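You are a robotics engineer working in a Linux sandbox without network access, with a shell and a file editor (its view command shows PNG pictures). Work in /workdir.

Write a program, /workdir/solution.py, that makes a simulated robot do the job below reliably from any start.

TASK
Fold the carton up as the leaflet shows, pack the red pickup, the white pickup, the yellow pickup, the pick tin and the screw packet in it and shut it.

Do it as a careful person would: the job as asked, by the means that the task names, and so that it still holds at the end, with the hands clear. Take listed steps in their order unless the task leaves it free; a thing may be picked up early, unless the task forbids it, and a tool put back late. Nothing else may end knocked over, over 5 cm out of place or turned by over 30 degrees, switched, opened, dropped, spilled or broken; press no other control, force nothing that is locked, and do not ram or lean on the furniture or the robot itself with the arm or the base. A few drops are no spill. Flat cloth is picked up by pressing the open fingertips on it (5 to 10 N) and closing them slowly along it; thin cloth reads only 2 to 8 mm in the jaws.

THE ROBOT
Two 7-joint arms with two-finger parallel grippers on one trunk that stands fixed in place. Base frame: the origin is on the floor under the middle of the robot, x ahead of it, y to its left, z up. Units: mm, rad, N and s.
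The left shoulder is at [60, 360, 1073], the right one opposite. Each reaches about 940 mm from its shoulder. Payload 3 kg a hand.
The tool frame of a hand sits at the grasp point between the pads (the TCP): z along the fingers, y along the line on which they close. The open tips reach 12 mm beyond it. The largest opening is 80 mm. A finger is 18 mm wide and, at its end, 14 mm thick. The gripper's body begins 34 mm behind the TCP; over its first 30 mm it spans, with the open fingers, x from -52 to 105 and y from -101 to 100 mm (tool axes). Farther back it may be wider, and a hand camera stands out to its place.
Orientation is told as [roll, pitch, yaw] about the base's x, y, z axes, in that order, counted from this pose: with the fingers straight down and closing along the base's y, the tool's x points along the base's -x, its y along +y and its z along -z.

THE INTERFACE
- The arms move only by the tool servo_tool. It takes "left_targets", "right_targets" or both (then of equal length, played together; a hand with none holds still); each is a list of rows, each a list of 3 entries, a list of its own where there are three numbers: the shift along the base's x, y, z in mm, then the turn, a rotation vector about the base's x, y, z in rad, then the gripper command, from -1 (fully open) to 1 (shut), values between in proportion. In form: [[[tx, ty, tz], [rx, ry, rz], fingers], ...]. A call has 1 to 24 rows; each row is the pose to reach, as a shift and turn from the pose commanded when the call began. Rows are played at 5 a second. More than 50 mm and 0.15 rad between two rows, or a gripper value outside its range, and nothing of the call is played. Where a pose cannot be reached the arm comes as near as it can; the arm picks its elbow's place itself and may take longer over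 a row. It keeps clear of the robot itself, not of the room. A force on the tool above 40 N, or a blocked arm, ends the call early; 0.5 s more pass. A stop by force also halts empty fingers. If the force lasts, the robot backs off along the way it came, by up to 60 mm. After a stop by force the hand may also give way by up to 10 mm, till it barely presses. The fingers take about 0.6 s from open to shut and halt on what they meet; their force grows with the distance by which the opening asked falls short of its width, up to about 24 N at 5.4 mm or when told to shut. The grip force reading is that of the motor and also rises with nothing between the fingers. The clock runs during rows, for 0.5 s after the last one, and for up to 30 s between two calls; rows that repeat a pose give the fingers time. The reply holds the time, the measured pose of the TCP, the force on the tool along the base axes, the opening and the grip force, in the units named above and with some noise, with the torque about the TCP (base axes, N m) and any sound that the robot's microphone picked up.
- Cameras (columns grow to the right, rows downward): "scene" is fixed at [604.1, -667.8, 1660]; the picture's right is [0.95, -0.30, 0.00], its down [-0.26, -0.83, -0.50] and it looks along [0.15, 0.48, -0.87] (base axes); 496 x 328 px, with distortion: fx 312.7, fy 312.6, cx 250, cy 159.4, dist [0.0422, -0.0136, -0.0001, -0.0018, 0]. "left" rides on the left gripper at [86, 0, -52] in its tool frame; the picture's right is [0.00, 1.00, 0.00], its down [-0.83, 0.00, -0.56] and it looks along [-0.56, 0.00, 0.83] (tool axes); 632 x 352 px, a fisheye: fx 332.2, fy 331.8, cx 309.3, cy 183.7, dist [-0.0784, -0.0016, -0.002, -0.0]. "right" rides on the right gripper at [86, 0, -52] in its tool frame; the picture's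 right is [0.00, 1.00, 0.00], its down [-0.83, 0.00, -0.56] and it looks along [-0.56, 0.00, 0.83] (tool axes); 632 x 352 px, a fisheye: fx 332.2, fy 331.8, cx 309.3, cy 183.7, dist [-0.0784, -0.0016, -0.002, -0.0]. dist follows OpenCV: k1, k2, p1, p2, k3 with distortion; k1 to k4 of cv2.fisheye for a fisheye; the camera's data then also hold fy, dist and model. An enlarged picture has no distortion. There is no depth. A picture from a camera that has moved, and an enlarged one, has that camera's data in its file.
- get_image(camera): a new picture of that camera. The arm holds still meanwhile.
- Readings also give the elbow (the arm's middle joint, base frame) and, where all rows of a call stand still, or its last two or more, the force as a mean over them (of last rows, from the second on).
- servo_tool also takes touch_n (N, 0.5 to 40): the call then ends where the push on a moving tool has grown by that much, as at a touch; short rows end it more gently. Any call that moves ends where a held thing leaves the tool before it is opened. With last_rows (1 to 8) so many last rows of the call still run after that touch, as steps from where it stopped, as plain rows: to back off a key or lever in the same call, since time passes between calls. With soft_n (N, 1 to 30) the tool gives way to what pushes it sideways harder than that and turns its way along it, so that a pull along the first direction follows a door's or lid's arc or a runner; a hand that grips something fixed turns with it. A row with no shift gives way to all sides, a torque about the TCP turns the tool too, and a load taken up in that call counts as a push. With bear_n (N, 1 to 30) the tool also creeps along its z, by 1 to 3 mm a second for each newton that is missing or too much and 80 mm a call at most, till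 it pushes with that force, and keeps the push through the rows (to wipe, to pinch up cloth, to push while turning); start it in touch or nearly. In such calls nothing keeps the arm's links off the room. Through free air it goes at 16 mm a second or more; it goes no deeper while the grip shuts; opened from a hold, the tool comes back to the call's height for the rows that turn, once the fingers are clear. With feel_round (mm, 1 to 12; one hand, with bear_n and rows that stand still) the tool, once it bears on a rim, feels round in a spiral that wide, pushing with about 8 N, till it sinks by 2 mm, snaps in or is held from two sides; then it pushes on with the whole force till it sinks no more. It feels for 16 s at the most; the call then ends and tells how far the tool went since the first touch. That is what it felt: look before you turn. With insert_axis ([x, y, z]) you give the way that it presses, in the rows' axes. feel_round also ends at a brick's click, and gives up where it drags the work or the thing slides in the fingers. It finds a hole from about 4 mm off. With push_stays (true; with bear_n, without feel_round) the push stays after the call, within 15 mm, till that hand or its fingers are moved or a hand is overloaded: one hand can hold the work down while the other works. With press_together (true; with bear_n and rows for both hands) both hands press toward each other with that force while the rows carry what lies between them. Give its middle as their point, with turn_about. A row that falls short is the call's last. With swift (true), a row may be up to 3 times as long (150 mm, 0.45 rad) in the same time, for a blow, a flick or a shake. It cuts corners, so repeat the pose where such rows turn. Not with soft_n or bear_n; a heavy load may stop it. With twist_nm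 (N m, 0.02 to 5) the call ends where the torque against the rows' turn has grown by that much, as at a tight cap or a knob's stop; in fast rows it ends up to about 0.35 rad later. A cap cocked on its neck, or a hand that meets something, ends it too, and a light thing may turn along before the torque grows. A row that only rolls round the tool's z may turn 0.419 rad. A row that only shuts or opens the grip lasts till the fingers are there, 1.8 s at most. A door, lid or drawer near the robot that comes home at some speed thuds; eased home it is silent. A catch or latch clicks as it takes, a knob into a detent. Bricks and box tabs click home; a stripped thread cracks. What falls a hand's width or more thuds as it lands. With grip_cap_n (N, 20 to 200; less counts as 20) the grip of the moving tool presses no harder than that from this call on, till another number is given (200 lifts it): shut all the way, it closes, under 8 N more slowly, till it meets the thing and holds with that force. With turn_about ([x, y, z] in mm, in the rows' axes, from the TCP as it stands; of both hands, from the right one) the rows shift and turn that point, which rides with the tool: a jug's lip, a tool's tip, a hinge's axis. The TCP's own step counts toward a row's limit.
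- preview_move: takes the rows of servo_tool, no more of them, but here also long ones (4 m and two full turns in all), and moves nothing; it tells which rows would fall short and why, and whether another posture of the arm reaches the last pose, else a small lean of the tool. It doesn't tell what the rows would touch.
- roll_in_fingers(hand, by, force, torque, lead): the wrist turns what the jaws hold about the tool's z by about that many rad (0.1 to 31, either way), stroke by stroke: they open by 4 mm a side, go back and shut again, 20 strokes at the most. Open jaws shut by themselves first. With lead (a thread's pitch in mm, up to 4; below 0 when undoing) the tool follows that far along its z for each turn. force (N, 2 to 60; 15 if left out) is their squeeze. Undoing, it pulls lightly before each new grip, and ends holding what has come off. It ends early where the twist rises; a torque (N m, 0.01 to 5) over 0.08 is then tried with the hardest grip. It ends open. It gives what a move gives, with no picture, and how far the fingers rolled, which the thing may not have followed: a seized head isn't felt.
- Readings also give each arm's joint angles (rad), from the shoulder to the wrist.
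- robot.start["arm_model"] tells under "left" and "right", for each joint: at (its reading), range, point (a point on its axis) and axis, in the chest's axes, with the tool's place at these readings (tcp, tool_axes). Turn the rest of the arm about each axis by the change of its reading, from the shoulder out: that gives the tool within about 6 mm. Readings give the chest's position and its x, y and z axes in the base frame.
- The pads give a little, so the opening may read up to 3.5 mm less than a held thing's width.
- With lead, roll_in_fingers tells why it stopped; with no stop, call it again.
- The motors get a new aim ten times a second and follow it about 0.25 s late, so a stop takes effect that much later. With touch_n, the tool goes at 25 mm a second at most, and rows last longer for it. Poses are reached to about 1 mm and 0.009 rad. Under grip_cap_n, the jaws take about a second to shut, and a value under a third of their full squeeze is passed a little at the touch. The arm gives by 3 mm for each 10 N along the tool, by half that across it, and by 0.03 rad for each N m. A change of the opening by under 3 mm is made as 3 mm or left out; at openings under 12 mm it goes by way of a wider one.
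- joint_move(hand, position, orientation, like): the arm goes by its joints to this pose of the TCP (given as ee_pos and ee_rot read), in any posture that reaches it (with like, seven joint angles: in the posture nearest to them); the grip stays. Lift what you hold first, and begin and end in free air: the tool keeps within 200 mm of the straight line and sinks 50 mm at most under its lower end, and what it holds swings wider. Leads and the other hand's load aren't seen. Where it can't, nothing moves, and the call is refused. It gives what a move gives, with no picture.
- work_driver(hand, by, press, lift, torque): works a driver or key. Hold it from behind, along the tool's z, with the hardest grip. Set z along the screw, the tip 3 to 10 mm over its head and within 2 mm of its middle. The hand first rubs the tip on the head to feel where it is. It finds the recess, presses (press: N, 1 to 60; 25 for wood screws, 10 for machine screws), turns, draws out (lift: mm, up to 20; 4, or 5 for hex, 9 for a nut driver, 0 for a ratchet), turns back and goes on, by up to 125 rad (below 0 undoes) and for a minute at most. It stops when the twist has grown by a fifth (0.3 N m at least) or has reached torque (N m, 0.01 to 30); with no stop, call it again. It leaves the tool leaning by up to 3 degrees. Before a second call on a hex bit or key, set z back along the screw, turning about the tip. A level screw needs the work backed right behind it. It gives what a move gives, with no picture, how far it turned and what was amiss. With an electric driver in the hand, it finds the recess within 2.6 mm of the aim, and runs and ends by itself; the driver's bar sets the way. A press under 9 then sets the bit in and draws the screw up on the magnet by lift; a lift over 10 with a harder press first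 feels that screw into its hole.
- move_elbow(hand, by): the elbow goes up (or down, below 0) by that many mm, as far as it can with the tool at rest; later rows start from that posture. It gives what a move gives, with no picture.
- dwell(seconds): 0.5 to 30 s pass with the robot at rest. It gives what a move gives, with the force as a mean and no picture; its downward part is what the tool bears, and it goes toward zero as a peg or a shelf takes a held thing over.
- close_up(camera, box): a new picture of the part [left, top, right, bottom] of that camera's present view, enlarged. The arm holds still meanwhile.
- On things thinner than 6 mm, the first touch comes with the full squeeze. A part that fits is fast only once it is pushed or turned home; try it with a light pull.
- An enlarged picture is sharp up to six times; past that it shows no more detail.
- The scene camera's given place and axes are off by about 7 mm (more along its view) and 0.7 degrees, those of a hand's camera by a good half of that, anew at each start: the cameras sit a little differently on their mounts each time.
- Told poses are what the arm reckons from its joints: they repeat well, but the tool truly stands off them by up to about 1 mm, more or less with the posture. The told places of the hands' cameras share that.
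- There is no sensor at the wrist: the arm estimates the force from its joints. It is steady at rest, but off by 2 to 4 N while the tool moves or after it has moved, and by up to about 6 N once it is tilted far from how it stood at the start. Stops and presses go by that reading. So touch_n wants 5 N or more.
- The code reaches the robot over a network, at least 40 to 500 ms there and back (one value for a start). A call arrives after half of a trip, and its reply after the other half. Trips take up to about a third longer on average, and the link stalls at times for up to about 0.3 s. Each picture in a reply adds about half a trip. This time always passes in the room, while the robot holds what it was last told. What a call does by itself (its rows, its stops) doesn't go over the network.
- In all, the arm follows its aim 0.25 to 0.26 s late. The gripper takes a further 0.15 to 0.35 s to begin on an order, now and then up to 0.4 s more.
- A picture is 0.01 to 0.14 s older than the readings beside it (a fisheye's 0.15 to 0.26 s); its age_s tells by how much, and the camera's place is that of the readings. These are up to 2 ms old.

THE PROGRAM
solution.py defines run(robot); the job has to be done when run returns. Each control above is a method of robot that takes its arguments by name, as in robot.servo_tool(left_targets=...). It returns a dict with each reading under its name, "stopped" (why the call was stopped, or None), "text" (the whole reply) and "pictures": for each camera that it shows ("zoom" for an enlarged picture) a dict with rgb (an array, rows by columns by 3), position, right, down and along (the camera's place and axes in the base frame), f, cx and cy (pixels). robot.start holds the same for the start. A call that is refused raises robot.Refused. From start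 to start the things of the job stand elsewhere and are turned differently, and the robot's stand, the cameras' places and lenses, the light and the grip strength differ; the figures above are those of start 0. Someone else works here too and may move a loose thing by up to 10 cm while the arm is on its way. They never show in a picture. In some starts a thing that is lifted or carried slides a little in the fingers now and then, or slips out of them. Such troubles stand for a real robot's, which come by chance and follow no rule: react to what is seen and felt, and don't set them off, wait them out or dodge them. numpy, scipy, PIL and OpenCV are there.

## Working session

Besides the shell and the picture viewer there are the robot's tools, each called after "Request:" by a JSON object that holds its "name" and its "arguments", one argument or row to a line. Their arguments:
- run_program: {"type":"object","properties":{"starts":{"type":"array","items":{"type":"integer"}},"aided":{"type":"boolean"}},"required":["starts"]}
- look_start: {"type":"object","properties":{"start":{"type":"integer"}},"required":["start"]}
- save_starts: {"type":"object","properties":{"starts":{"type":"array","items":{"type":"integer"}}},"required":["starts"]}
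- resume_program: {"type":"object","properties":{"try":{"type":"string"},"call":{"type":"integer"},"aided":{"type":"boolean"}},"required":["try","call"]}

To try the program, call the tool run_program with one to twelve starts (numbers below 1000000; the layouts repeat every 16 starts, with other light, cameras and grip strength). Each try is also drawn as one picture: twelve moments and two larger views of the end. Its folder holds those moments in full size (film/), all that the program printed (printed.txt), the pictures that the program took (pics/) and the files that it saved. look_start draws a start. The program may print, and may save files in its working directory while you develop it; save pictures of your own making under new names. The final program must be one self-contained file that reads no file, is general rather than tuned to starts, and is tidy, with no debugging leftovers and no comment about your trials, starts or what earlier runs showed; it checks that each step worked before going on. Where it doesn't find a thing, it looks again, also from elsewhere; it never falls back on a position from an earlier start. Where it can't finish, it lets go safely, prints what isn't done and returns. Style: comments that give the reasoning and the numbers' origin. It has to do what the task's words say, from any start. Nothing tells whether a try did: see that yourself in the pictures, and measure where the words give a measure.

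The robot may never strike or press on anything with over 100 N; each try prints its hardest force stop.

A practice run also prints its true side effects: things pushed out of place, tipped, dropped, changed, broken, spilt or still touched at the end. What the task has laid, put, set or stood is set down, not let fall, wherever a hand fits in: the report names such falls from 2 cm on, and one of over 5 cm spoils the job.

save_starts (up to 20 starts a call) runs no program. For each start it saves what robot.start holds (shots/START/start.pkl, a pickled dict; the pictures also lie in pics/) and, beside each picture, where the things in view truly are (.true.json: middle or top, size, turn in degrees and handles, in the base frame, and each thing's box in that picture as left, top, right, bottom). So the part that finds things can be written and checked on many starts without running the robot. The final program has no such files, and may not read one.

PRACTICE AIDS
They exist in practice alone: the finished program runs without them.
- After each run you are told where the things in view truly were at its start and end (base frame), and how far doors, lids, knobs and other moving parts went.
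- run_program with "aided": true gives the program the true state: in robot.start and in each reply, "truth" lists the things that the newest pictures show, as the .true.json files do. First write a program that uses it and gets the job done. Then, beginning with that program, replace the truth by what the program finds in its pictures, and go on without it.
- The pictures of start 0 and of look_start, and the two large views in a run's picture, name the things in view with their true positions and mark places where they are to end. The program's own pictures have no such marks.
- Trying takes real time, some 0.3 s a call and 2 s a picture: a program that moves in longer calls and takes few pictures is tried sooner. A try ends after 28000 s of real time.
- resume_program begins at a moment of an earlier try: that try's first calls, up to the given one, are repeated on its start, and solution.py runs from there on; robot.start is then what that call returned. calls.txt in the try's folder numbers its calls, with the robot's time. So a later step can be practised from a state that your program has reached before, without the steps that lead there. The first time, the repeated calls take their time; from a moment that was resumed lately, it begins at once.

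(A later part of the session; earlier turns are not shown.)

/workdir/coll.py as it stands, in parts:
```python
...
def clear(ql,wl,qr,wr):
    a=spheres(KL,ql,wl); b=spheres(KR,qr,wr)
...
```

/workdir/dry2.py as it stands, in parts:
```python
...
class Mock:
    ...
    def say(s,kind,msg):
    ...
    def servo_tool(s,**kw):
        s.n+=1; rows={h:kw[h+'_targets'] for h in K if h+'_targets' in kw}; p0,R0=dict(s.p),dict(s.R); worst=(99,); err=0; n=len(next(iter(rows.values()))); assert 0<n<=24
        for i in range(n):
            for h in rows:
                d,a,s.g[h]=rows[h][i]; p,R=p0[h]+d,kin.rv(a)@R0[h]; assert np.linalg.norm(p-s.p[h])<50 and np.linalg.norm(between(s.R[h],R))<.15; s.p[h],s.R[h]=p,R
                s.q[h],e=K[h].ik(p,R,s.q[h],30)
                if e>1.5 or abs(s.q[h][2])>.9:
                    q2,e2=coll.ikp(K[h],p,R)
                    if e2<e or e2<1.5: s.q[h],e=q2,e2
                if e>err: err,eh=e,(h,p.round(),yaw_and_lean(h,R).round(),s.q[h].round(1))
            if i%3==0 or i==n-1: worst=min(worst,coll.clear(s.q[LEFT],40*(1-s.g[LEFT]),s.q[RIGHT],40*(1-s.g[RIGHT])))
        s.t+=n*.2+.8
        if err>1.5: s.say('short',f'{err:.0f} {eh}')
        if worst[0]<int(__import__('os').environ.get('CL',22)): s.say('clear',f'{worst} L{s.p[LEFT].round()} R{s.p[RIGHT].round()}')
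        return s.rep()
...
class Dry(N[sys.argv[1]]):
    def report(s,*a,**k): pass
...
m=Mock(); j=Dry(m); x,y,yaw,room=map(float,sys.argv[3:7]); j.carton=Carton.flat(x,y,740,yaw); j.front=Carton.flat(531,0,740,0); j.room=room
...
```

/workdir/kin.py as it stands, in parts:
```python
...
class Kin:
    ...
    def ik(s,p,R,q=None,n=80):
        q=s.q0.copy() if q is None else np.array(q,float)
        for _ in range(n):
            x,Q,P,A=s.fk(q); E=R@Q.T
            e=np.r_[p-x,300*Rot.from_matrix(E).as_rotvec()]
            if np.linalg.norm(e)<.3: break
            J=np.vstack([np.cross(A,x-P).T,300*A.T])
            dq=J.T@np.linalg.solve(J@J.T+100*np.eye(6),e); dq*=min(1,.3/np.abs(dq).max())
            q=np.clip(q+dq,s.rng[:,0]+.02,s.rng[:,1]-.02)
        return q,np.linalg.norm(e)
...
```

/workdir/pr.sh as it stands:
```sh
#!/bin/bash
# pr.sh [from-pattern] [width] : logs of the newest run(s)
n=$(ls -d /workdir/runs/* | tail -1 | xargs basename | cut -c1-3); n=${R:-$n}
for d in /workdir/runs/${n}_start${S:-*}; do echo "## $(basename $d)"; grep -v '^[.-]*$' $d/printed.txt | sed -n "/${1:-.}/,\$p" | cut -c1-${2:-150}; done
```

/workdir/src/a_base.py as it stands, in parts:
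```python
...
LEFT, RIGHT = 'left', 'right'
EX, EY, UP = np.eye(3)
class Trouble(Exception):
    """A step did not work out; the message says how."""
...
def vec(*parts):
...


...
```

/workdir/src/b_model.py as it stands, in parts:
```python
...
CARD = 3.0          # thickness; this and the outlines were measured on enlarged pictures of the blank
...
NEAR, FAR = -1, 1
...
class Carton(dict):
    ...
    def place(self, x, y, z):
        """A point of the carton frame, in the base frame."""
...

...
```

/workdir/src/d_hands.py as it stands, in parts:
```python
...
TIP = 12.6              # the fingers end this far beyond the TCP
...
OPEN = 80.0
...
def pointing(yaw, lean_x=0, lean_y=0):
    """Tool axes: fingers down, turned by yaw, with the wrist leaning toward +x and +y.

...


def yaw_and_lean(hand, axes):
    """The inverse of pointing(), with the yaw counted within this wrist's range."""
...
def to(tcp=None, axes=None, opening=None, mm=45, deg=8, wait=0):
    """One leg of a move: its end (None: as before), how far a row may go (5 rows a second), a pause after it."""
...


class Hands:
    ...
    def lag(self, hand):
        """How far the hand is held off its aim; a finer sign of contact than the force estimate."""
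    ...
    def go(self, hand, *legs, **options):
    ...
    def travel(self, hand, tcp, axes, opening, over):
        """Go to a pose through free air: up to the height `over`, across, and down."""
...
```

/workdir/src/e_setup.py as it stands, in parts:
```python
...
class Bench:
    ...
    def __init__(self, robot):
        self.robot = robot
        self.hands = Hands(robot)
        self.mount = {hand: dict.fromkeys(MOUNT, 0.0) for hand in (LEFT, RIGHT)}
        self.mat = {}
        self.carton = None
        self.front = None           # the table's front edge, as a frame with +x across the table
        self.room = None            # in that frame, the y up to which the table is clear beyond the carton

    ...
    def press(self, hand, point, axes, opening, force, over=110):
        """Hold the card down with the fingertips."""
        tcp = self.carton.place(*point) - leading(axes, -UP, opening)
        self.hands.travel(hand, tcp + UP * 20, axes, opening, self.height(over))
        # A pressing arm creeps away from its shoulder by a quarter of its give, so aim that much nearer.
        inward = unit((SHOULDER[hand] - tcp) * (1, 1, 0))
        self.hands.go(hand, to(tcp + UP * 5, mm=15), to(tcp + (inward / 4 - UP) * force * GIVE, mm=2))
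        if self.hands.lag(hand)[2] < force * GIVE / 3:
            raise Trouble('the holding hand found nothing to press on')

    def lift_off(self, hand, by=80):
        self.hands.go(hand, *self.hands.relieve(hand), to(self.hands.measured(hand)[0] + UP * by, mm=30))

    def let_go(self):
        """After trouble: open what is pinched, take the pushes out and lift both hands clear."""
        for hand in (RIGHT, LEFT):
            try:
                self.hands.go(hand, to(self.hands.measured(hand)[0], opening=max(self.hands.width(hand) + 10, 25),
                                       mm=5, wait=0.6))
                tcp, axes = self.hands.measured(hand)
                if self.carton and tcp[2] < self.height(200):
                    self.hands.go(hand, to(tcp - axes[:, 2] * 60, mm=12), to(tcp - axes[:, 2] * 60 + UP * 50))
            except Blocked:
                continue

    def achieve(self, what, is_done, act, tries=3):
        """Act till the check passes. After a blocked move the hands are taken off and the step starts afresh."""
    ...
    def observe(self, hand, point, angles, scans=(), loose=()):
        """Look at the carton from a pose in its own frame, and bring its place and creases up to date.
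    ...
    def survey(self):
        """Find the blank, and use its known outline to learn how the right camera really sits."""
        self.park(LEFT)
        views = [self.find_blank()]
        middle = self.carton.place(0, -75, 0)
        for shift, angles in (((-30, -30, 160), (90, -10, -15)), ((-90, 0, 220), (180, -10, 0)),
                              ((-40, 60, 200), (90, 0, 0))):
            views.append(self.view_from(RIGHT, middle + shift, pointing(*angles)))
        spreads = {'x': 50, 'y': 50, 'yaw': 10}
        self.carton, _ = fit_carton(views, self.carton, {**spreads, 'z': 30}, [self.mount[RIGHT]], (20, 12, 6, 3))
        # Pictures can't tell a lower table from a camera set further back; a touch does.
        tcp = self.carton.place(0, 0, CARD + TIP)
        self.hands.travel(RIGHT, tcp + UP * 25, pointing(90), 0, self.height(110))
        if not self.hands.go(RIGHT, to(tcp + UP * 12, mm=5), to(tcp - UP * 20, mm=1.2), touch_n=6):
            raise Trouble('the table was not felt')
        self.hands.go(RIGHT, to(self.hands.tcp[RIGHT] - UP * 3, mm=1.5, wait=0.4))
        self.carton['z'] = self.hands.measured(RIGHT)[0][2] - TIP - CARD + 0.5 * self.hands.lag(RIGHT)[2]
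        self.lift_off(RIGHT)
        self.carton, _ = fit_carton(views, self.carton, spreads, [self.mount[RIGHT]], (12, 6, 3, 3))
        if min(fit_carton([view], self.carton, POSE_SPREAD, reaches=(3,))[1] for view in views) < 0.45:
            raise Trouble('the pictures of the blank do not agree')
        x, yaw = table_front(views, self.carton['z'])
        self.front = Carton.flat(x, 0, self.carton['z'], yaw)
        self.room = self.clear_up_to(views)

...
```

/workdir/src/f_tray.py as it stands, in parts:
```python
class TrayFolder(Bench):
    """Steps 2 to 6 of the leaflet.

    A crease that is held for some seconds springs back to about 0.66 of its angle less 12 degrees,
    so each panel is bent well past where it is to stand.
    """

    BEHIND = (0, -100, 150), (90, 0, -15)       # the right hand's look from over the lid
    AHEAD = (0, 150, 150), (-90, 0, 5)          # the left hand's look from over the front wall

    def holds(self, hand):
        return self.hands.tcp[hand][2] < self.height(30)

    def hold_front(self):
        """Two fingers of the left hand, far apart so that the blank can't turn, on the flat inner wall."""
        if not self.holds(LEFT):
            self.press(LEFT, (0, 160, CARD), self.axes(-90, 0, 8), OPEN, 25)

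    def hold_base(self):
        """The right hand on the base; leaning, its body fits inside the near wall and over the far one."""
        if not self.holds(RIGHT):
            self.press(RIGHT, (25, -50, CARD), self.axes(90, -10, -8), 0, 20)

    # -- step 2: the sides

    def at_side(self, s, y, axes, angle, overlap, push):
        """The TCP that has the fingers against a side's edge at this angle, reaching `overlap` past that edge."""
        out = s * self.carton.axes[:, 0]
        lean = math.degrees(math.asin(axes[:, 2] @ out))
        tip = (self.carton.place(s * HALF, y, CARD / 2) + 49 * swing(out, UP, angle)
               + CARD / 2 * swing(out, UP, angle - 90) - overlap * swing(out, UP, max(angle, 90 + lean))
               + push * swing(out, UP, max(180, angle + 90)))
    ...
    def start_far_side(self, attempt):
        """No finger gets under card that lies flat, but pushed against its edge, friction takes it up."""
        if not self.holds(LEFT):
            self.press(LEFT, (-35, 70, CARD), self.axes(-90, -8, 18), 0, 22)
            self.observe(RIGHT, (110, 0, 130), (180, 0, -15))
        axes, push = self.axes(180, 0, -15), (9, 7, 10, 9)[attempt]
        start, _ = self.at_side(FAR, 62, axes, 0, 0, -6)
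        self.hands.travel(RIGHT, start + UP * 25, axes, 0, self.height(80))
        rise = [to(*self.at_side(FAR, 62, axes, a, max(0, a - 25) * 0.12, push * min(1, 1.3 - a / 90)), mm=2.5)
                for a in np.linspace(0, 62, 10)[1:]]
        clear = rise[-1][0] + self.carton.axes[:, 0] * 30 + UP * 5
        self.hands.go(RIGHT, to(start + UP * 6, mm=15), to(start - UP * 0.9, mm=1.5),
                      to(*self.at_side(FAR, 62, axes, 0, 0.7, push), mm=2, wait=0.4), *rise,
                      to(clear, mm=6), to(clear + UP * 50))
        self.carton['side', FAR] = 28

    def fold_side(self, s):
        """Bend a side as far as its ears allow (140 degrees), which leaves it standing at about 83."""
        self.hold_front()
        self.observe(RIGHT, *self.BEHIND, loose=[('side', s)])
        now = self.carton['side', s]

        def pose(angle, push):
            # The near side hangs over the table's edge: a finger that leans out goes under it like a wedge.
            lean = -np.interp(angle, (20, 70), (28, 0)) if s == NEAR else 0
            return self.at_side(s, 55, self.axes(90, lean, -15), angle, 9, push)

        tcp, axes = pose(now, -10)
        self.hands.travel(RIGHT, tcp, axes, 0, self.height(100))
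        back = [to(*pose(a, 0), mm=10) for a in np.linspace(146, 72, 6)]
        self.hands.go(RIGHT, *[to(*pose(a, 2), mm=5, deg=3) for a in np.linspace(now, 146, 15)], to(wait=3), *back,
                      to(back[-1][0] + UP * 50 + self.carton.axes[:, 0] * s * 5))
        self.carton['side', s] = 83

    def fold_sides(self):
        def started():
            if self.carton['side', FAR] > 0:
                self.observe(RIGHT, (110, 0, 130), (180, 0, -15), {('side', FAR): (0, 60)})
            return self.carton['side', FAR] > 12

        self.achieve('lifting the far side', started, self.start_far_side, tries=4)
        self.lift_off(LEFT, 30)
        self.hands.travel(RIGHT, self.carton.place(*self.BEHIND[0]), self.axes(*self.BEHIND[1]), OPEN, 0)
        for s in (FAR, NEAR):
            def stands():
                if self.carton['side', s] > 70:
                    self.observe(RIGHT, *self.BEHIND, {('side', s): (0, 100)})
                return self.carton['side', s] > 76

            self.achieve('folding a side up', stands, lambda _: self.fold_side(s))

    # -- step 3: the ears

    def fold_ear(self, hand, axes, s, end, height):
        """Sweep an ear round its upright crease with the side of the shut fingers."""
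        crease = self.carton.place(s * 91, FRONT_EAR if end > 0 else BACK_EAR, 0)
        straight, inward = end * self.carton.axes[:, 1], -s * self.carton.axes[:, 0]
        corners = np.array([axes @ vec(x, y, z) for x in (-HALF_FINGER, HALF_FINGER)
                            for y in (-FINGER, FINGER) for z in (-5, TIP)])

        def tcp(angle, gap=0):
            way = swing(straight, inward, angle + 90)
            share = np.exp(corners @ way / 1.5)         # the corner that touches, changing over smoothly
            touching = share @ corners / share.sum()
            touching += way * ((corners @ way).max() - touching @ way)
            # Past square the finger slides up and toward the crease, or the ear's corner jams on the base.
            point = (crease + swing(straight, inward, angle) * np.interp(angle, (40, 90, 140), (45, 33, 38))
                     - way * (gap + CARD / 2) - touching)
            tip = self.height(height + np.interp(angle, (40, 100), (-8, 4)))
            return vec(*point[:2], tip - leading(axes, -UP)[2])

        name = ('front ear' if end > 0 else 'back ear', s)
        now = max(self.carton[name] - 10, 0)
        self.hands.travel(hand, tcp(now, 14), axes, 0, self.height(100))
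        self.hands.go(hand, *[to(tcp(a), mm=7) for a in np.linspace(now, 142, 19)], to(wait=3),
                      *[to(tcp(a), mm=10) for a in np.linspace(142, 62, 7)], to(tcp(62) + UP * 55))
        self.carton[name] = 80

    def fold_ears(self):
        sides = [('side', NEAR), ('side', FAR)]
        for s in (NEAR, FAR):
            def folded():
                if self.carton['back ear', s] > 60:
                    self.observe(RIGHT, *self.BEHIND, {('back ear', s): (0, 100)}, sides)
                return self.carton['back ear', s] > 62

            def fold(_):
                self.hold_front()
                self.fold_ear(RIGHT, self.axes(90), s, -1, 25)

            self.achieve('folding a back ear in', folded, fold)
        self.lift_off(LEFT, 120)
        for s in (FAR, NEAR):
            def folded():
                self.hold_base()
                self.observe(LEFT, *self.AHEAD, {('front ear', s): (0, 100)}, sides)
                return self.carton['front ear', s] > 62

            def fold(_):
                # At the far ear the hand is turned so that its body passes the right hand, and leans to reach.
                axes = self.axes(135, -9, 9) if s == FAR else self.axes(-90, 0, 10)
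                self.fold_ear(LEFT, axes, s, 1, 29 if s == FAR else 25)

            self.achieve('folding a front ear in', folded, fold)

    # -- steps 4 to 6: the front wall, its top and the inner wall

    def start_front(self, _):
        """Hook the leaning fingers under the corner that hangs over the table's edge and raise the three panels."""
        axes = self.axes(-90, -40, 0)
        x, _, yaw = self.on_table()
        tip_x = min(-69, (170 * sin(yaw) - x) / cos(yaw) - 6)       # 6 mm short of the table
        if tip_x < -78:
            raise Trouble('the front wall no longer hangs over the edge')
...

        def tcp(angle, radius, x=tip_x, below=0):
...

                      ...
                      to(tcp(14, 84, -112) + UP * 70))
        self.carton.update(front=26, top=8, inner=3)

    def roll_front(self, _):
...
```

Request:
{"name": "resume_program", "arguments": {
  "try": "059_start6",
  "call": 46,
  "aided": true
}}

```text
start 6: the program ran to its end; ended at 254 s after 56 calls; force stops 0; side effects: none; picture: runs/060_start6/film.png
truly, at the start (base frame, mm): carton middle [697.0, -191.0, 741.0], turned -150.0 degrees; red pickup middle [822.0, 212.0, 758.0], turned -70.0 degrees; carton inside top [697.0, -192.0, 743.0], turned -150.0 degrees; white pickup middle [769.0, 189.0, 758.0], turned -79.0 degrees; yellow pickup middle [715.0, 165.0, 758.0], turned -72.0 degrees; pick tin middle [631.0, 190.0, 757.0], turned -64.0 degrees; screw packet middle [653.0, 113.0, 757.0], turned -80.0 degrees; carton right side middle [601.0, -247.0, 741.0], turned to 0.0 degrees (shut 90.0, open 0.0); carton right back ear middle [657.0, -342.0, 741.0], turned to 0.0 degrees (shut 90.0, open 0.0); carton back wall middle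 [753.0, -287.0, 741.0], turned to -0.0 degrees (shut 90.0, open 0.0); carton right front ear middle [544.0, -150.0, 741.0], turned to -0.0 degrees (shut 90.0, open 0.0); carton right lid wing middle [721.0, -432.0, 741.0], turned to 0.0 degrees (shut 90.0, open 0.0); carton front wall middle [640.0, -95.0, 741.0], turned to -0.0 degrees (shut 90.0, open 0.0); carton lid middle [806.0, -378.0, 741.0], turned to 0.0 degrees (shut 90.0, open 0.0); carton wall top middle [626.0, -71.0, 741.0], turned to -0.0 degrees (shut 90.0, open 0.0); carton left side middle [792.0, -134.0, 741.0], turned to 0.0 degrees (shut 90.0, open 0.0)
truly, at the end (base frame, mm): carton middle [595.0, -219.0, 742.0], turned -179.0 degrees; red pickup middle [822.0, 212.0, 758.0], turned -70.0 degrees; carton inside top [595.0, -221.0, 743.0], turned -179.0 degrees; white pickup middle [769.0, 189.0, 758.0], turned -79.0 degrees; yellow pickup middle [715.0, 165.0, 758.0], turned -72.0 degrees; pick tin middle [631.0, 190.0, 757.0], turned -64.0 degrees; screw packet middle [653.0, 113.0, 757.0], turned -80.0 degrees; carton inner wall middle [593.0, -53.0, 741.0], turned to 0.5 degrees (shut 90.0, open 0.0); carton wall top middle [594.0, -80.0, 742.0], turned to -0.2 degrees (shut 90.0, open 0.0); carton front wall middle [594.0, -108.0, 742.0], turned to -0.4 degrees (shut 90.0, open 0.0); carton right side middle [489.0, -220.0, 757.0], turned to 37.7 degrees (shut 90.0, open 0.0); carton left front ear middle [686.0, -106.0, 766.0], turned to -0.9 degrees (shut 90.0, open 0.0); carton right front ear middle [488.0, -108.0, 757.0], turned to -0.0 degrees (shut 90.0, open 0.0); carton right back ear middle [490.0, -331.0, 756.0], turned to 0.0 degrees (shut 90.0, open 0.0); carton left side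 middle [686.0, -218.0, 766.0], turned to 78.6 degrees (shut 90.0, open 0.0); carton back wall middle [596.0, -330.0, 742.0], turned to 0.1 degrees (shut 90.0, open 0.0)
truly, parts that move: carton right side turns from 90 (shut) to 0 (open) degrees: 0 at the start, 0 to 72.7 on the way, 37.7 at the end; carton right back ear turns from 90 (shut) to 0 (open) degrees: 0 at the start, 0 to 0 on the way, 0 at the end; carton back wall turns from 90 (shut) to 0 (open) degrees: -0 at the start, -1.8 to 0.1 on the way, 0.1 at the end; carton right front ear turns from 90 (shut) to 0 (open) degrees: -0 at the start, -0 to -0 on the way, -0 at the end; carton right lid wing turns from 90 (shut) to 0 (open) degrees: 0 at the start, 0 to 0 on the way, 0 at the end; carton front wall turns from 90 (shut) to 0 (open) degrees: -0 at the start, -2.1 to 0.1 on the way, -0.4 at the end; carton lid turns from 90 (shut) to 0 (open) degrees: 0 at the start, 0 to 0 on the way, 0 at the end; carton wall top turns from 90 (shut) to 0 (open) degrees: -0 at the start, -0.6 to 1.3 on the way, -0.2 at the end
0.1 0.5 -0.9] R[2.0 1.4 -1.3 2.6 2.1 1.3 -2.2]
TROUBLE folding a side up (a pose was out of reach)
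------------------------------------------------------------------------------------------------------------------------------------------------------------------------------------------------------------------------------------------------------------------------------------------------------------------------------------------------------------------------------------------------------------------------------------------------------------------------------------------------------------------------------------------------------------------------------------------------------------------------------------------------------------------------------------------------------------------------------------------------------------------------------------------------------------------------------------------------------------------------------------------------------------------------------------------------------------------------------------------------------------------------------------------------------------------------------------------------------------------------------------------------------------------------------------------------------------------------------------------------------------------------------------------------------------------------------------------------------------------------------------------------------------------------------------------------------------------------------------------------------------------------------------------------------------------------------------------------------------------------------------------------------------------------------------------------------------------------------------------------------------------------------------------------------------------------------------------------------------------------------------------------------------------------------------------------------------------------------------------------------------------------------------------------------------------------------------------------------------------------------------------------------------------------------------------------------------------------------------------------------------------------------------------------------------------------------------------------------------------------------------------------------------------------------------------------------------------------------------------------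
```

```bash
cd /workdir; ./pr.sh . 220
```

```text
## 060_start6
restored 059_start6 fold_sides
== fold_sides call 46 t105
  see51 r q0.75 593 -218 0.3 err 0.4 0.1 0.3 L[0.6 0.9 0.2 1.7 -0.1 0.2 -0.8] R[0.0 0.6 0.2 1.8 0.3 0.7 -3.2]
  see57 r q0.74 591 -219 -0.3 err 0.1 0.1 -0.3 Sf17/17 L[0.6 0.9 0.2 1.7 -0.1 0.2 -0.8] R[0.1 0.6 0.1 1.8 0.3 0.7 -3.2]
  see64 r q0.95 590 -218 -0.2 err 0.4 0.7 -0.2 Sf16/17 L[0.5 0.9 0.2 1.7 -0.1 0.5 -0.9] R[0.1 0.2 -0.1 2.3 0.5 0.7 -1.9]
  see71 r q0.89 590 -220 -0.4 err 0.9 -0.7 0.6 Sf81/79 L[0.5 0.9 0.2 1.7 -0.1 0.5 -0.9] R[0.0 0.2 0.0 2.3 0.4 0.7 -1.9]
  see74 r q0.89 590 -220 -0.4 err -0.4 -1.4 0.6 Sn-0/0 L[0.5 0.9 0.2 1.7 -0.1 0.5 -0.9] R[0.0 0.2 0.0 2.3 0.4 0.7 -1.9]
   NOTE right hand short: row 18 (row 18: the arm would meet the other arm; short by 3.0 mm and 0.035 rad) L[0.5 0.9 0.2 1.7 -0.1 0.5 -0.9] R[2.0 1.6 -1.3 2.6 2.1 1.5 -2.1]
  see85 r q0.56 594 -221 0.5 err 0.6 -1.7 0.5 Sn11/33 L[0.4 0.9 0.2 1.7 -0.1 0.5 -0.9] R[1.3 1.3 -1.6 2.2 1.6 1.6 -2.4]
   NOTE right hand short: row 13 (row 13: the arm would meet the other arm; short by 5.0 mm and 0.052 rad) L[0.4 0.9 0.2 1.7 -0.1 0.5 -0.9] R[2.0 1.7 -1.3 2.6 2.1 1.5 -2.1]
  see96 r q0.58 595 -221 0.6 err -0.5 -2.2 0.6 Sn17/38 L[0.5 0.9 0.2 1.7 -0.1 0.5 -0.9] R[1.3 1.4 -1.6 2.2 1.6 1.7 -2.4]
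   NOTE right hand short: row 11 (row 11: the arm would meet the other arm; short by 4.0 mm and 0.052 rad) L[0.5 0.9 0.2 1.7 -0.1 0.5 -0.9] R[2.0 1.4 -1.3 2.6 2.1 1.3 -2.2]
TROUBLE folding a side up (a pose was out of reach)
```

```bash
cd /workdir; cat > t5.py <<'E'
import glob,numpy as np,kin,coll
src=''.join(open(f).read() for f in sorted(glob.glob('/workdir/src/[a-x]_*.py'))); exec(src)
for y in(-165,-230):
  for lean in(0,-15,-28):
    for z in(748,850):
        q,e=coll.ikp(kin.KR,vec(447,y,z),pointing(90,lean,-15)); x,R,P,A=kin.KR.fk(q); print(y,lean,z,q.round(2),round(e,1),'elbow',P[3].round(),'wrist',P[4].round())
E
python t5.py; cat p2.py
```

```text
-165 0 748 [-0.17  0.53  0.52  2.61  0.06 -0.01 -1.36] 0.0 elbow [ 286. -357. 1309.] wrist [ 361. -237.  943.]
-165 0 850 [-0.1   0.13  0.56  2.66  0.58  0.31 -1.66] 0.1 elbow [ 173. -327. 1378.] wrist [ 359. -211. 1052.]
-165 -15 748 [ 0.27  0.55  0.06  2.68 -0.32 -0.44 -0.94] 0.3 elbow [ 285. -292. 1299.] wrist [ 327. -266.  910.]
-165 -15 850 [-0.42  0.2   0.81  2.81 -0.03 -0.15 -1.19] 0.0 elbow [ 193. -354. 1371.] wrist [ 316. -247. 1014.]
-165 -28 748 [ 0.55  0.65 -0.1   2.73 -0.09 -0.56 -1.  ] 90.7 elbow [ 284. -233. 1274.] wrist [ 284. -260.  883.]
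-165 -28 850 [ 1.02  0.3  -0.65  2.85 -0.4  -0.55 -0.73] 0.0 elbow [ 184. -254. 1356.] wrist [ 304. -276.  983.]
-230 0 748 [-0.37  0.51  0.55  2.66  0.05  0.   -1.5 ] 0.1 elbow [ 276. -398. 1315.] wrist [ 359. -289.  946.]
-230 0 850 [-0.23  0.07  0.55  2.71  0.64  0.36 -1.86] 0.0 elbow [ 160. -339. 1383.] wrist [ 363. -260. 1056.]
-230 -15 748 [-0.04  0.54  0.19  2.74 -0.31 -0.45 -1.17] 0.0 elbow [ 293. -355. 1301.] wrist [ 317. -314.  911.]
-230 -15 850 [-0.95  0.24  1.22  2.87  0.22 -0.13 -1.57] 0.2 elbow [ 182. -397. 1374.] wrist [ 309. -280. 1021.]
-230 -28 748 [-0.18  0.7   0.42  2.8   0.06 -0.56 -1.55] 104.4 elbow [ 323. -375. 1266.] wrist [ 268. -280.  889.]
-230 -28 850 [-0.83  0.29  0.98  2.54 -2.84  0.08  1.34] 0.2 elbow [ 201. -411. 1363.] wrist [ 428. -306. 1061.]
def chain(b): return [b.truth['carton '+n]['now'] for n in('front wall','wall top','inner wall')]
def chain_lift(b):
    c,C,W=frame(b); x=-5; h=L; R=C@ori(-90)
    def at(y,z): return W(x,y,z)-R@A(-9,0,12.6)
    b.go(h,at(193,70),R,1); b.go(h,at(193,6),v=30); b.go(h,at(193,-1),v=1.5)
    b.play({h:[(at(189-7,-.7),),(None,),(None,)]},v=2); s2(b,h,'push')
    pol=lambda a,r:(86.5+r*cos(a),r*sin(a)-.7)
    b.go(h,at(*pol(5,95.5)),v=1.5)
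    b.play({h:[(at(*pol(*k)),) for k in [(10,95.5),(20,95.5),(30,95),(40,94),(50,93),(60,91),(70,89),(76,88)]]},v=4); s2(b,h,'up')
    b.play({h:[(at(*pol(66,100)),),(at(*pol(50,125)),)]},v=8); s2(b,h,'rest')
def roll(b):
    c,C,W=frame(b); x=-55; h=L; w=40
    R=C@ori(-90,-11,10); Y=C[:,1]
    def at(y,z,R,w,k=(0,6.8)): return W(x,y,z)-R@A(k[0],-w/2-k[1],12.6),R,G(w)
    def under(a):
        t=np.cumsum(a); e=lambda t:A(cos(t),sin(t))
        return A(86.5,1.5)+49.5*e(t[0])+6*e(t[1])+49*e(t[2])+1.5*e(t[2]-90)-10*e(max(t[2],90))+A(9,-1)
    a0=chain(b); y,z=under(a0)
    b.go(h,*at(y+10,z+50,R,w)); b.go(h,*at(y+10,z,R,w),v=20)
    path=[under(a) for a in [a0]+[a for a in((35,22,8),(49,30,10),(60,30,10),(70,30,8),(80,28,8),(87,28,8)) if sum(a)>sum(a0)+5]]
    b.play({h:[at(*k,R,w) for k in path]},v=5); s2(b,h,'curl')
    for y,z in ((67,77),(66,66),(66,57),(66,49)):
        b.go(h,*at(y,z,R,w),v=4); s2(b,h,f'{z}')
    K=(9,13.6); print(R@A(9,0,0)); x=-62
    b.play({h:[at(60,50,R,w,K),at(43,52,R,w,K)]},v=4); s2(b,h,'slide')
    free(b,Rt,20); b.go(Rt,W(20,-120,150)); s2(b,h,'alone'); 
    Rs=[C@ori(-90*(1-t),-11+3*t,10*(1-t)**2) for t in np.linspace(0,1,10)]
    b.play({h:[at(43,52,Q,w,K) for Q in Rs]},v=8,w=.1); s2(b,h,'pivot'); R=C@ori(0,-5); x=-53
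    for y,z,w in ((49,43,40),(49,35,40),(51,28,33),(55,22,28),(55,14,28)):
        b.go(h,*at(y,z,R,w),v=3); s2(b,h,f'{z}')
    p=at(72,11,R,9)[0]
    b.play({h:[(p,R,1),(p,),(p,),(p,),(p,)]},v=3); s2(b,h,'shut')
    for a in (-7,5,-7):
        if b.last['left_grip_width']<11: break
        b.go(h,p,rv(C[:,0]*math.radians(a))@R,w=.03); b.go(h,p,R,w=.03); s2(b,h,f'roll {a}')
    b.go(h,at(72,-3,R,9)[0],v=2); s2(b,h,f'press')
    b.go(h,g=G(13)); s2(b,h,'ease')
    for z in (-7,):
        b.go(h,at(72,z,R,9)[0],v=2); s2(b,h,f'press {z}')
    b.go(h,p,v=4); b.go(h,p,g=G(40)); b.go(h,p+UP*70); s2(b,h,'open')
def turn(b,yaw1,pivot):
    c,C,W=frame(b); h=Rt; y0=math.degrees(math.atan2(C[1,0],C[0,0])); y0=(y0+90)%360-90
    P=A(0,-90,0); q0=W(*P); q1=A(*pivot,740)
    def at(t):
        Q=Rz(y0+(yaw1-y0)*t); q=q0+(q1-q0)*t-A(25,0,0)*sin(180*t)
        return q+Q@(A(87,-30,38)-P),Q@ori(-90)
    p,R=at(0)
    b.go(h,p+UP*60,R,G(35)); b.go(h,p,v=20); b.go(h,p,g=1); s2(b,h,'pinch')
    b.play({h:[at(t) for t in np.linspace(0,1,19)]},w=.1); s2(b,h,'turned')
    b.go(h,g=G(35)); b.go(h,b.p[h]+UP*70)
def wings(b,F=158):
    c,C,W=frame(b); X=-C[:,0]; D=C@Rz(180)
    hold(b,L,W(35,-262,3),D@ori(-90,-8,18),0,22,60)
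    b.go(Rt,W(-125,-220,110),D@ori(135,0,-10),1); b.go(Rt,R=D@ori(180,0,-15))
    c,C,W=frame(b)
    lift(b,Rt,W(-82,-254,0),X,40,D@ori(180,0,-15),62,9)
    free(b,L,30)
    b.go(Rt,W(-125,-180,110),D@ori(90,0,-4),1)
    hold(b,L,W(0,-290,3),D@ori(-90,0,14),80,22)
    for sg,n in((-1,'right'),(1,'left')):
        b.go(Rt,W(sg*115,-196,110),D@ori(90,0,-4),1); b.look(Rt)
        c,C,W=frame(b)
        over(b,Rt,W(sg*82,-200,0),sg*C[:,0],40,D@ori(90,0,-4),b.truth[f'carton {n} lid wing']['now'],F)
def flap(b,F=140):
    c,C,W=frame(b); D=C@Rz(180); u=-C[:,1]
    free(b,L,70); b.go(L,W(0,-350,90),D@ori(-90),1)
    hold(b,Rt,W(0,-175,3),D@ori(90,0,-3),80,22,60)
    c,C,W=frame(b)
    lift(b,L,W(25,-298,0),u,42,D@ori(-90),62,8)
    b.look(L)
    over(b,L,W(25,-298,0),u,42,D@ori(-90,-4,12),b.truth['carton lid flap']['now'],F)
    free(b,Rt,70)
```

```bash
cd /workdir; python - <<'E'
s=open('kin.py').read()
s=s.replace("""            if np.linalg.norm(e)<.3: break
""","""            if np.linalg.norm(e)<.3 and abs(q[2]-.1)<.05: break
""")
s=s.replace("""            dq=J.T@np.linalg.solve(J@J.T+100*np.eye(6),e); dq*=min(1,.3/np.abs(dq).max())""","""            J=np.vstack([J,[0,0,15,0,0,0,0]]); dq=np.linalg.solve(J.T@J+30*np.eye(7),J.T@np.r_[e,15*(.1-q[2])]); dq*=min(1,.3/np.abs(dq).max())""")
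open('kin.py','w').write(s)
s=open('dry2.py').read()
a=s.index("                if e>1.5 or abs"); b=s.index("                if e>err")
s=s[:a]+"""                m=np.minimum(s.q[h]-K[h].rng[:,0],K[h].rng[:,1]-s.q[h])
                if m.min()<.12 and e<1.5: s.say('limit',f'{h} q{m.argmin()+1} {p.round()} {yaw_and_lean(h,R).round()} {s.q[h].round(1)}')
"""+s[b:]
s=s.replace("s.q[h],30)","s.q[h],12)")
open('dry2.py','w').write(s)

s=open('src/f_tray.py').read()
a=s.index("    def fold_side(self, s):"); b=s.index("    # -- step 3")
s=s[:a]+'''    def fold_side(self, s):
        """Bend a side as far as its ears allow (140 degrees), which leaves it standing at about 80."""
        hand = RIGHT if s == FAR else LEFT

        def pose(angle, push):
            # The near side hangs over the table's edge: a finger that leans out goes under it like a wedge.
            # Only the left wrist can lean that way so close to the robot.
            axes = self.axes(90, 0, -15) if s == FAR else self.axes(-90, -np.interp(angle, (20, 70), (28, 0)), 15)
            return self.at_side(s, 55, axes, angle, 9, push)

        now = self.carton['side', s]
        self.hands.travel(hand, *pose(now, -10), 0, self.height(100))
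        back = [to(*pose(a, 0), mm=10) for a in np.linspace(146, 72, 6)]
        self.hands.go(hand, *[to(*pose(a, 2), mm=5, deg=3) for a in np.linspace(now, 146, 15)], to(wait=3), *back,
                      to(back[-1][0] + UP * 50 + self.carton.axes[:, 0] * s * 5))

    def fold_sides(self):
        def started():
            self.press(LEFT, (-35, 70, CARD), self.axes(-90, -8, 18), 0, 24)
            self.observe(RIGHT, (110, 0, 130), (180, 0, -15), {('side', FAR): (0, 60)})
            return self.carton['side', FAR] > 10

        self.achieve('lifting the far side', started, self.start_far_side, tries=4)
        self.lift_off(LEFT, 30)
        for s, hand in ((FAR, RIGHT), (NEAR, LEFT)):
            self.achieve('folding a side up', lambda: self.stands(hand, ('side', s), 74), lambda _: self.fold_side(s))

'''+s[b:]
s=s.replace('''        if not self.holds(LEFT):
            self.press(LEFT, (-35, 70, CARD), self.axes(-90, -8, 18), 0, 22)
            self.observe(RIGHT, (110, 0, 130), (180, 0, -15))
''','')
s=s.replace("        self.carton['side', FAR] = 28\n","")
a=s.index("    BEHIND ="); b=s.index("    # -- step 2")
s=s[:a]+'''    LOOKS = {RIGHT: ((0, -100, 150), (90, 0, -15)), LEFT: ((0, 150, 150), (-90, 0, 5))}

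    def hand_over(self, hand):
        """Free this hand for work, and have the other one hold the blank down."""
        if hand in self.pressing:
            self.lift_off(hand, 100)
        other = LEFT if hand == RIGHT else RIGHT
        if other in self.pressing:
            return
        point, angles = self.LOOKS[hand]
        self.hands.travel(hand, self.carton.place(*point), self.axes(*angles), OPEN, self.height(110))
        if other == LEFT:       # two fingers, far apart so that the blank can't turn, on the flat inner wall
            self.press(LEFT, (0, 160, CARD), self.axes(-90, 0, 8), OPEN, 25)
        else:                   # on the base; leaning, the hand's body fits inside the near wall and over the far one
            self.press(RIGHT, (25, -50, CARD), self.axes(90, -10, -8), 0, 22)

    def stands(self, hand, crease, least):
        """Have the blank held for this hand's work, and look whether the crease is folded far enough."""
        self.hand_over(hand)
        sides = [('side', s) for s in (NEAR, FAR) if self.carton['side', s] > 10 and ('side', s) != crease]
        self.observe(hand, *self.LOOKS[hand], {crease: (0, 100)}, sides)
        return self.carton[crease] >= least

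'''+s[b:]
a=s.index("    def fold_ears(self):"); b=s.index("    # -- steps 4")
s=s[:a]+'''    def fold_ears(self):
        # At the far front ear the hand is turned so that its body passes the right hand, and leans to reach.
        for hand, s, end, angles, height in ((LEFT, FAR, 1, (135, -9, 9), 29), (LEFT, NEAR, 1, (-90, 0, 10), 25),
                                             (RIGHT, NEAR, -1, (90,), 25), (RIGHT, FAR, -1, (90,), 25)):
            ear = ('front ear' if end > 0 else 'back ear', s)
            self.achieve('folding an ear in', lambda: self.stands(hand, ear, 64),
                         lambda _: self.fold_ear(hand, self.axes(*angles), ear, height))

'''+s[b:]
s=s.replace("def fold_ear(self, hand, axes, s, end, height):","def fold_ear(self, hand, axes, ear, height):")
s=s.replace('''        crease = self.carton.place(s * 91''','''        s, end = ear[1], 1 if ear[0] == 'front ear' else -1
        crease = self.carton.place(s * 91''')
s=s.replace('''        name = ('front ear' if end > 0 else 'back ear', s)
        now = max(self.carton[name] - 10, 0)''','''        now = max(self.carton[ear] - 10, 0)''')
s=s.replace("        self.carton[name] = 80\n","")
s=s.replace('''            self.hold_base()
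            if self.carton['front'] > 0:
                self.observe(LEFT, *self.AHEAD, chain)
''','''            self.hand_over(LEFT)
            self.observe(LEFT, *self.LOOKS[LEFT], chain)
''').replace("*self.AHEAD","*self.LOOKS[LEFT]")
s=s.replace("        self.carton.update(front=26, top=8, inner=3)\n","")
open('src/f_tray.py','w').write(s)
s=open('src/e_setup.py').read()
s=s.replace("        self.carton = None\n","        self.pressing = set()       # the hands that hold card down\n        self.carton = None\n")
s=s.replace('''        """Hold the card down with the fingertips."""
''','''        """Hold the card down with the fingertips."""
        if hand in self.pressing:
            return
''')
s=s.replace('''            raise Trouble('the holding hand found nothing to press on')
''','''            raise Trouble('the holding hand found nothing to press on')
        self.pressing.add(hand)
''')
s=s.replace('''    def lift_off(self, hand, by=80):
''','''    def lift_off(self, hand, by=80):
        self.pressing.discard(hand)
''')
s=s.replace('''        for hand in (RIGHT, LEFT):
            try:''','''        self.pressing.clear()
        for hand in (RIGHT, LEFT):
            try:''')
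s=s.replace("- TIP - CARD + 0.5 * self.hands.lag(RIGHT)[2]","- TIP - CARD + 0.3 * self.hands.lag(RIGHT)[2]\n        self.report('touch', RIGHT, ())")
open('src/e_setup.py','w').write(s)
E
cat > dry_hooks.py <<'E'
N['fit_carton']=lambda v,c,*a,**k:(c,1)
def _ach(s,what,is_done,act,tries=3):
    if 'laying' in what: return N['Bench'].achieve(s,what,is_done,act,tries)
    is_done(); r=act(0)
    c=s.carton
    if 'far side' in what: c['side',FAR]=20
    elif 'side up' in what: c['side',FAR if c['side',FAR]<70 else NEAR]=80
    elif 'lifting the front' in what: c.update(front=26,top=8,inner=3)
    for f in HOOKS: f(s,what)
    is_done()
HOOKS=[]
Dry.achieve=_ach
E
for a in "699 -320 -17 -72" "721 -164 -7 70"; do python dry2.py TrayFolder "lay_blank calibrate_left fold_sides fold_ears fold_front" $a > /tmp/d$(echo $a|cut -c1-3) & done; wait; cat /tmp/d699 /tmp/d721
```

```text
  fold_sides/start_far_side clear (17, 'body', 'box') L[ 567. -218.  745.] R[ 727. -214.  769.]
  fold_sides/fold_side clear (16, 'wrist', 'wrist') L[ 590. -131.  742.] R[ 676. -226.  792.]
  fold_sides/fold_side/travel clear (5, 'box', 'wrist') L[ 433. -237.  739.] R[ 626. -329.  746.]
  fold_sides/stands/travel clear (-12, 'body', 'wrist') L[ 593. -136.  890.] R[ 626. -329.  746.]
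  fold_ears/fold_ear clear (-17, 'wrist', 'wrist') L[ 645. -226.  787.] R[ 626. -329.  746.]
  fold_ears/stands/travel clear (8, 'body', 'wrist') L[ 593. -136.  890.] R[ 626. -329.  746.]
  fold_front/roll_front clear (3, 'box', 'wrist') L[ 582. -187.  848.] R[ 626. -329.  746.]
  fold_front/roll_front/lift_off clear (-43, 'wrist', 'wrist') L[ 581. -249.  812.] R[ 626. -329.  766.]
dry 102 calls 303 s [62, -286, 0]
  fold_sides/start_far_side clear (17, 'body', 'box') L[567. -96. 745.] R[727. -92. 769.]
  fold_sides/fold_side/travel clear (13, 'box', 'wrist') L[ 433. -115.  739.] R[ 626. -208.  746.]
  fold_sides/fold_side clear (4, 'wrist', 'wrist') L[ 492. -114.  796.] R[ 626. -208.  746.]
  fold_sides/stands/travel clear (-14, 'box', 'wrist') L[593. -14. 890.] R[ 626. -208.  746.]
  fold_ears/fold_ear clear (7, 'body', 'box') L[ 645. -104.  787.] R[ 626. -208.  746.]
  fold_front/roll_front clear (-3, 'wrist', 'wrist') L[ 581. -127.  812.] R[ 626. -208.  746.]
  fold_front/roll_front/lift_off clear (-3, 'wrist', 'wrist') L[ 581. -127.  812.] R[ 626. -208.  766.]
dry 96 calls 283 s [62, -164, 0]
```

```bash
cd /workdir; ./mk TrayFolder "survey lay_blank calibrate_left fold_sides fold_ears fold_front end"; python -c "import solution"; sed -i 's/^QS=1/QS=0/' src/z_dev.py; ./mk TrayFolder "survey lay_blank calibrate_left fold_sides fold_ears fold_front end"
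```

```text
(no output)
```

Request:
{"name": "run_program", "arguments": {
  "starts": [15,2],
  "aided": true
}}

```text
start 15: the program ran to its end; ended at 200 s after 87 calls; force stops 0; side effects: px box inner is still touched; picture: runs/061_start15/film.png
truly, at the start (base frame, mm): carton middle [699.0, -320.0, 741.0], turned 163.0 degrees; red pickup middle [829.0, 22.0, 758.0], turned -86.0 degrees; carton inside top [699.0, -321.0, 743.0], turned 163.0 degrees; white pickup middle [771.0, 15.0, 758.0], turned -95.0 degrees; yellow pickup middle [713.0, 7.0, 758.0], turned -88.0 degrees; pick tin middle [640.0, 54.0, 757.0], turned -80.0 degrees; screw packet middle [639.0, -26.0, 757.0], turned -96.0 degrees; grey t-shirt middle [715.0, 306.0, 781.0], its own corners (two of the hem, then the upper outer ends) [[579.0, 350.0, 742.0], [715.0, 324.0, 741.0], [629.0, 229.0, 743.0], [645.0, 384.0, 741.0]], the middle of its top edge [854.0, 297.0, 749.0], 13% lying open; packing board middle [724.0, 13.0, 744.0], turned -90.0 degrees; carton right back ear middle [560.0, -393.0, 741.0], turned to 0.0 degrees (shut 90.0, open 0.0); carton right side middle [593.0, -287.0, 741.0], turned to 0.0 degrees (shut 90.0, open 0.0); carton right lid wing middle [538.0, -501.0, 741.0], turned to 0.0 degrees (shut 90.0, open 0.0); carton right front ear middle [626.0, -179.0, 741.0], turned to -0.0 degrees (shut 90.0, open 0.0); carton back wall middle [666.0, -426.0, 741.0], turned to -0.0 degrees (shut 90.0, open 0.0); carton inner wall middle [748.0, -160.0, 741.0], turned to 0.0 degrees (shut 90.0, open 0.0); carton lid middle [635.0, -527.0, 741.0], turned to -0.0 degrees (shut 90.0, open 0.0)
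truly, at the end (base frame, mm): carton middle [589.0, -286.0, 742.0], turned 179.0 degrees; red pickup middle [829.0, 22.0, 758.0], turned -86.0 degrees; carton inside top [589.0, -287.0, 743.0], turned 179.0 degrees; white pickup middle [771.0, 15.0, 758.0], turned -95.0 degrees; yellow pickup middle [713.0, 7.0, 758.0], turned -88.0 degrees; pick tin middle [640.0, 54.0, 757.0], turned -80.0 degrees; screw packet middle [639.0, -26.0, 757.0], turned -96.0 degrees; carton inner wall middle [593.0, -119.0, 741.0], turned to 0.7 degrees (shut 90.0, open 0.0); carton wall top middle [592.0, -147.0, 741.0], turned to -0.6 degrees (shut 90.0, open 0.0); carton front wall middle [592.0, -174.0, 741.0], turned to -0.0 degrees (shut 90.0, open 0.0); carton left front ear middle [686.0, -176.0, 765.0], turned to -8.4 degrees (shut 90.0, open 0.0); carton right front ear middle [481.0, -171.0, 741.0], turned to 0.0 degrees (shut 90.0, open 0.0); carton left side middle [679.0, -288.0, 766.0], turned to 81.2 degrees (shut 90.0, open 0.0); carton right side middle [478.0, -283.0, 741.0], turned to -0.0 degrees (shut 90.0, open 0.0); packing board middle [724.0, 13.0, 744.0], turned -90.0 degrees; carton back wall middle [587.0, -397.0, 742.0], turned to 0.0 degrees (shut 90.0, open 0.0)
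truly, parts that move: carton right back ear turns from 90 (shut) to 0 (open) degrees: 0 at the start, 0 to 0 on the way, -0 at the end; carton right side turns from 90 (shut) to 0 (open) degrees: 0 at the start, 0 to 0 on the way, -0 at the end; carton right lid wing turns from 90 (shut) to 0 (open) degrees: 0 at the start, 0 to 0 on the way, 0 at the end; carton right front ear turns from 90 (shut) to 0 (open) degrees: -0 at the start, -0 to -0 on the way, 0 at the end; carton back wall turns from 90 (shut) to 0 (open) degrees: -0 at the start, -0.1 to -0 on the way, 0 at the end; carton inner wall turns from 90 (shut) to 0 (open) degrees: 0 at the start, 0 to 0.7 on the way, 0.7 at the end; carton lid turns from 90 (shut) to 0 (open) degrees: -0 at the start, -0 to -0 on the way, 0 at the end; carton front wall turns from 90 (shut) to 0 (open) degrees: -0 at the start, -0.4 to 0.1 on the way, -0 at the end
see87 r q0.41 573 -286 -2.3 err -15.9 0.3 -1.3 Sf38/81
TROUBLE folding a side up (it did not stay)
---------------------------------------------------------------------------------------------------------------------------------------------------------------------------------------------------------------------------------------------------------------------------------------------------------------------------------------------------------------------------------------------------------------------------------------------------------------------------------------------------------------------------------------------------------------------------------------------------------------------------------------------------------------------------------------------------------------------------------------------------------------------------------------------------------------------------------------------------------------------------------------------------------------------------------------------------------------------------------------------------------------------------------------------------------------------------------------------------------------------------------------------------------------------------------------------------------------------------------------------------------------------------------------------------------------------------------------------------------------------------------------------------------------------------------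---------------------------------------------------------------------------------------------------------------------------------------------------------------------------------------------------------------------------------------------------------------------------------------------------------------------------------------------------------------------------------------------------------------------------------------------------------------------------------------------------------------------------------------------------------------------------------------------------------------------------------------------------------------------------------------------------------------------------------------------------------------------------------------------------------------------------------------------------------------------------------------------------------------------------------------------------------------------------------------------------------------------------------------------------------------

start 2: the program ran to its end; ended at 216 s after 97 calls; force stops 0; side effects: none; picture: runs/061_start2/film.png
truly, at the start (base frame, mm): carton middle [692.0, -173.0, 741.0], turned -158.0 degrees; red pickup middle [610.0, 202.0, 758.0], turned 90.0 degrees; carton inside top [692.0, -175.0, 743.0], turned -158.0 degrees; white pickup middle [668.0, 206.0, 758.0], turned 81.0 degrees; yellow pickup middle [726.0, 210.0, 758.0], turned 88.0 degrees; pick tin middle [797.0, 158.0, 757.0], turned 96.0 degrees; screw packet middle [803.0, 238.0, 757.0], turned 80.0 degrees; carton right side middle [589.0, -215.0, 741.0], turned to 0.0 degrees (shut 90.0, open 0.0); carton right front ear middle [547.0, -111.0, 741.0], turned to -0.0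 degrees (shut 90.0, open 0.0); carton front wall middle [650.0, -70.0, 741.0], turned to -0.0 degrees (shut 90.0, open 0.0); carton wall top middle [639.0, -44.0, 741.0], turned to -0.0 degrees (shut 90.0, open 0.0); grey t-shirt middle [715.0, 456.0, 781.0], its own corners (two of the hem, then the upper outer ends) [[579.0, 500.0, 742.0], [715.0, 474.0, 741.0], [629.0, 379.0, 743.0], [645.0, 535.0, 741.0]], the middle of its top edge [854.0, 447.0, 749.0], 13% lying open; carton inner wall middle [629.0, -19.0, 741.0], turned to -0.0 degrees (shut 90.0, open 0.0); carton right back ear middle [631.0, -318.0, 741.0], turned to 0.0 degrees (shut 90.0, open 0.0); carton back wall middle [734.0, -277.0, 741.0], turned to -0.0 degrees (shut 90.0, open 0.0); packing board middle [715.0, 204.0, 744.0], turned 86.0 degrees
truly, at the end (base frame, mm): carton middle [591.0, -194.0, 742.0], turned 180.0 degrees; red pickup middle [610.0, 202.0, 758.0], turned 90.0 degrees; carton inside top [591.0, -196.0, 743.0], turned 180.0 degrees; white pickup middle [668.0, 206.0, 758.0], turned 81.0 degrees; yellow pickup middle [726.0, 210.0, 758.0], turned 88.0 degrees; pick tin middle [797.0, 158.0, 757.0], turned 96.0 degrees; screw packet middle [803.0, 238.0, 757.0], turned 80.0 degrees; carton inner wall middle [591.0, -28.0, 742.0], turned to 0.7 degrees (shut 90.0, open 0.0); carton wall top middle [591.0, -55.0, 742.0], turned to -0.6 degrees (shut 90.0, open 0.0); carton front wall middle [591.0, -83.0, 742.0], turned to -0.0 degrees (shut 90.0, open 0.0); carton left front ear middle [685.0, -82.0, 765.0], turned to -7.8 degrees (shut 90.0, open 0.0); carton right front ear middle [480.0, -82.0, 742.0], turned to -0.0 degrees (shut 90.0, open 0.0); carton left side middle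 [681.0, -194.0, 766.0], turned to 81.8 degrees (shut 90.0, open 0.0); carton right side middle [479.0, -194.0, 742.0], turned to -0.0 degrees (shut 90.0, open 0.0); carton left back ear middle [684.0, -305.0, 765.0], turned to -8.1 degrees (shut 90.0, open 0.0); carton back wall middle [590.0, -306.0, 742.0], turned to 0.0 degrees (shut 90.0, open 0.0)
truly, parts that move: carton right side turns from 90 (shut) to 0 (open) degrees: 0 at the start, 0 to 0 on the way, -0 at the end; carton right front ear turns from 90 (shut) to 0 (open) degrees: -0 at the start, -0 to -0 on the way, -0 at the end; carton front wall turns from 90 (shut) to 0 (open) degrees: -0 at the start, -0.3 to 0.1 on the way, -0 at the end; carton wall top turns from 90 (shut) to 0 (open) degrees: -0 at the start, -0.7 to -0 on the way, -0.6 at the end; carton inner wall turns from 90 (shut) to 0 (open) degrees: -0 at the start, -0 to 0.8 on the way, 0.7 at the end; carton right back ear turns from 90 (shut) to 0 (open) degrees: 0 at the start, 0 to 0 on the way, 0 at the end; carton back wall turns from 90 (shut) to 0 (open) degrees: -0 at the start, -0.1 to -0 on the way, 0 at the end; carton left side turns from 90 (shut) to 0 (open) degrees: 0 at the start, -0.1 to 145.5 on the way, 81.8 at the end
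 -18.0 0.3 -0.3 Sf36/81
TROUBLE folding a side up (the carton is not where it was, nor near there)
---------------------------------------------------------------------------------------------------------------------------------------------------------------------------------------------------------------------------------------------------------------------------------------------------------------------------------------------------------------------------------------------------------------------------------------------------------------------------------------------------------------------------------------------------------------------------------------------------------------------------------------------------------------------------------------------------------------------------------------------------------------------------------------------------------------------------------------------------------------------------------------------------------------------------------------------------------------------------------------------------------------------------------------------------------------------------------------------------------------------------------------------------------------------------------------------------------------------------------------------------------------------------------------------------------------------------------------------------------------------------------------------------------------------------------------------------------------------------------------------------------------------------------------------------------------------------------------------------------------------------------------------------------------------------------------------------------------------------------------------------------------------------------------------------------------------------------------------------------------------------------------------------------------------------------------------------------------------------------------------------------------------------------------------------------------------------------------------------------------------------------------------------------------------------------------------------------------------------------------------------------------------------------------------------------------------------------------------------------------------------------------------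---------------------------------------------------------------------------------------------------
```

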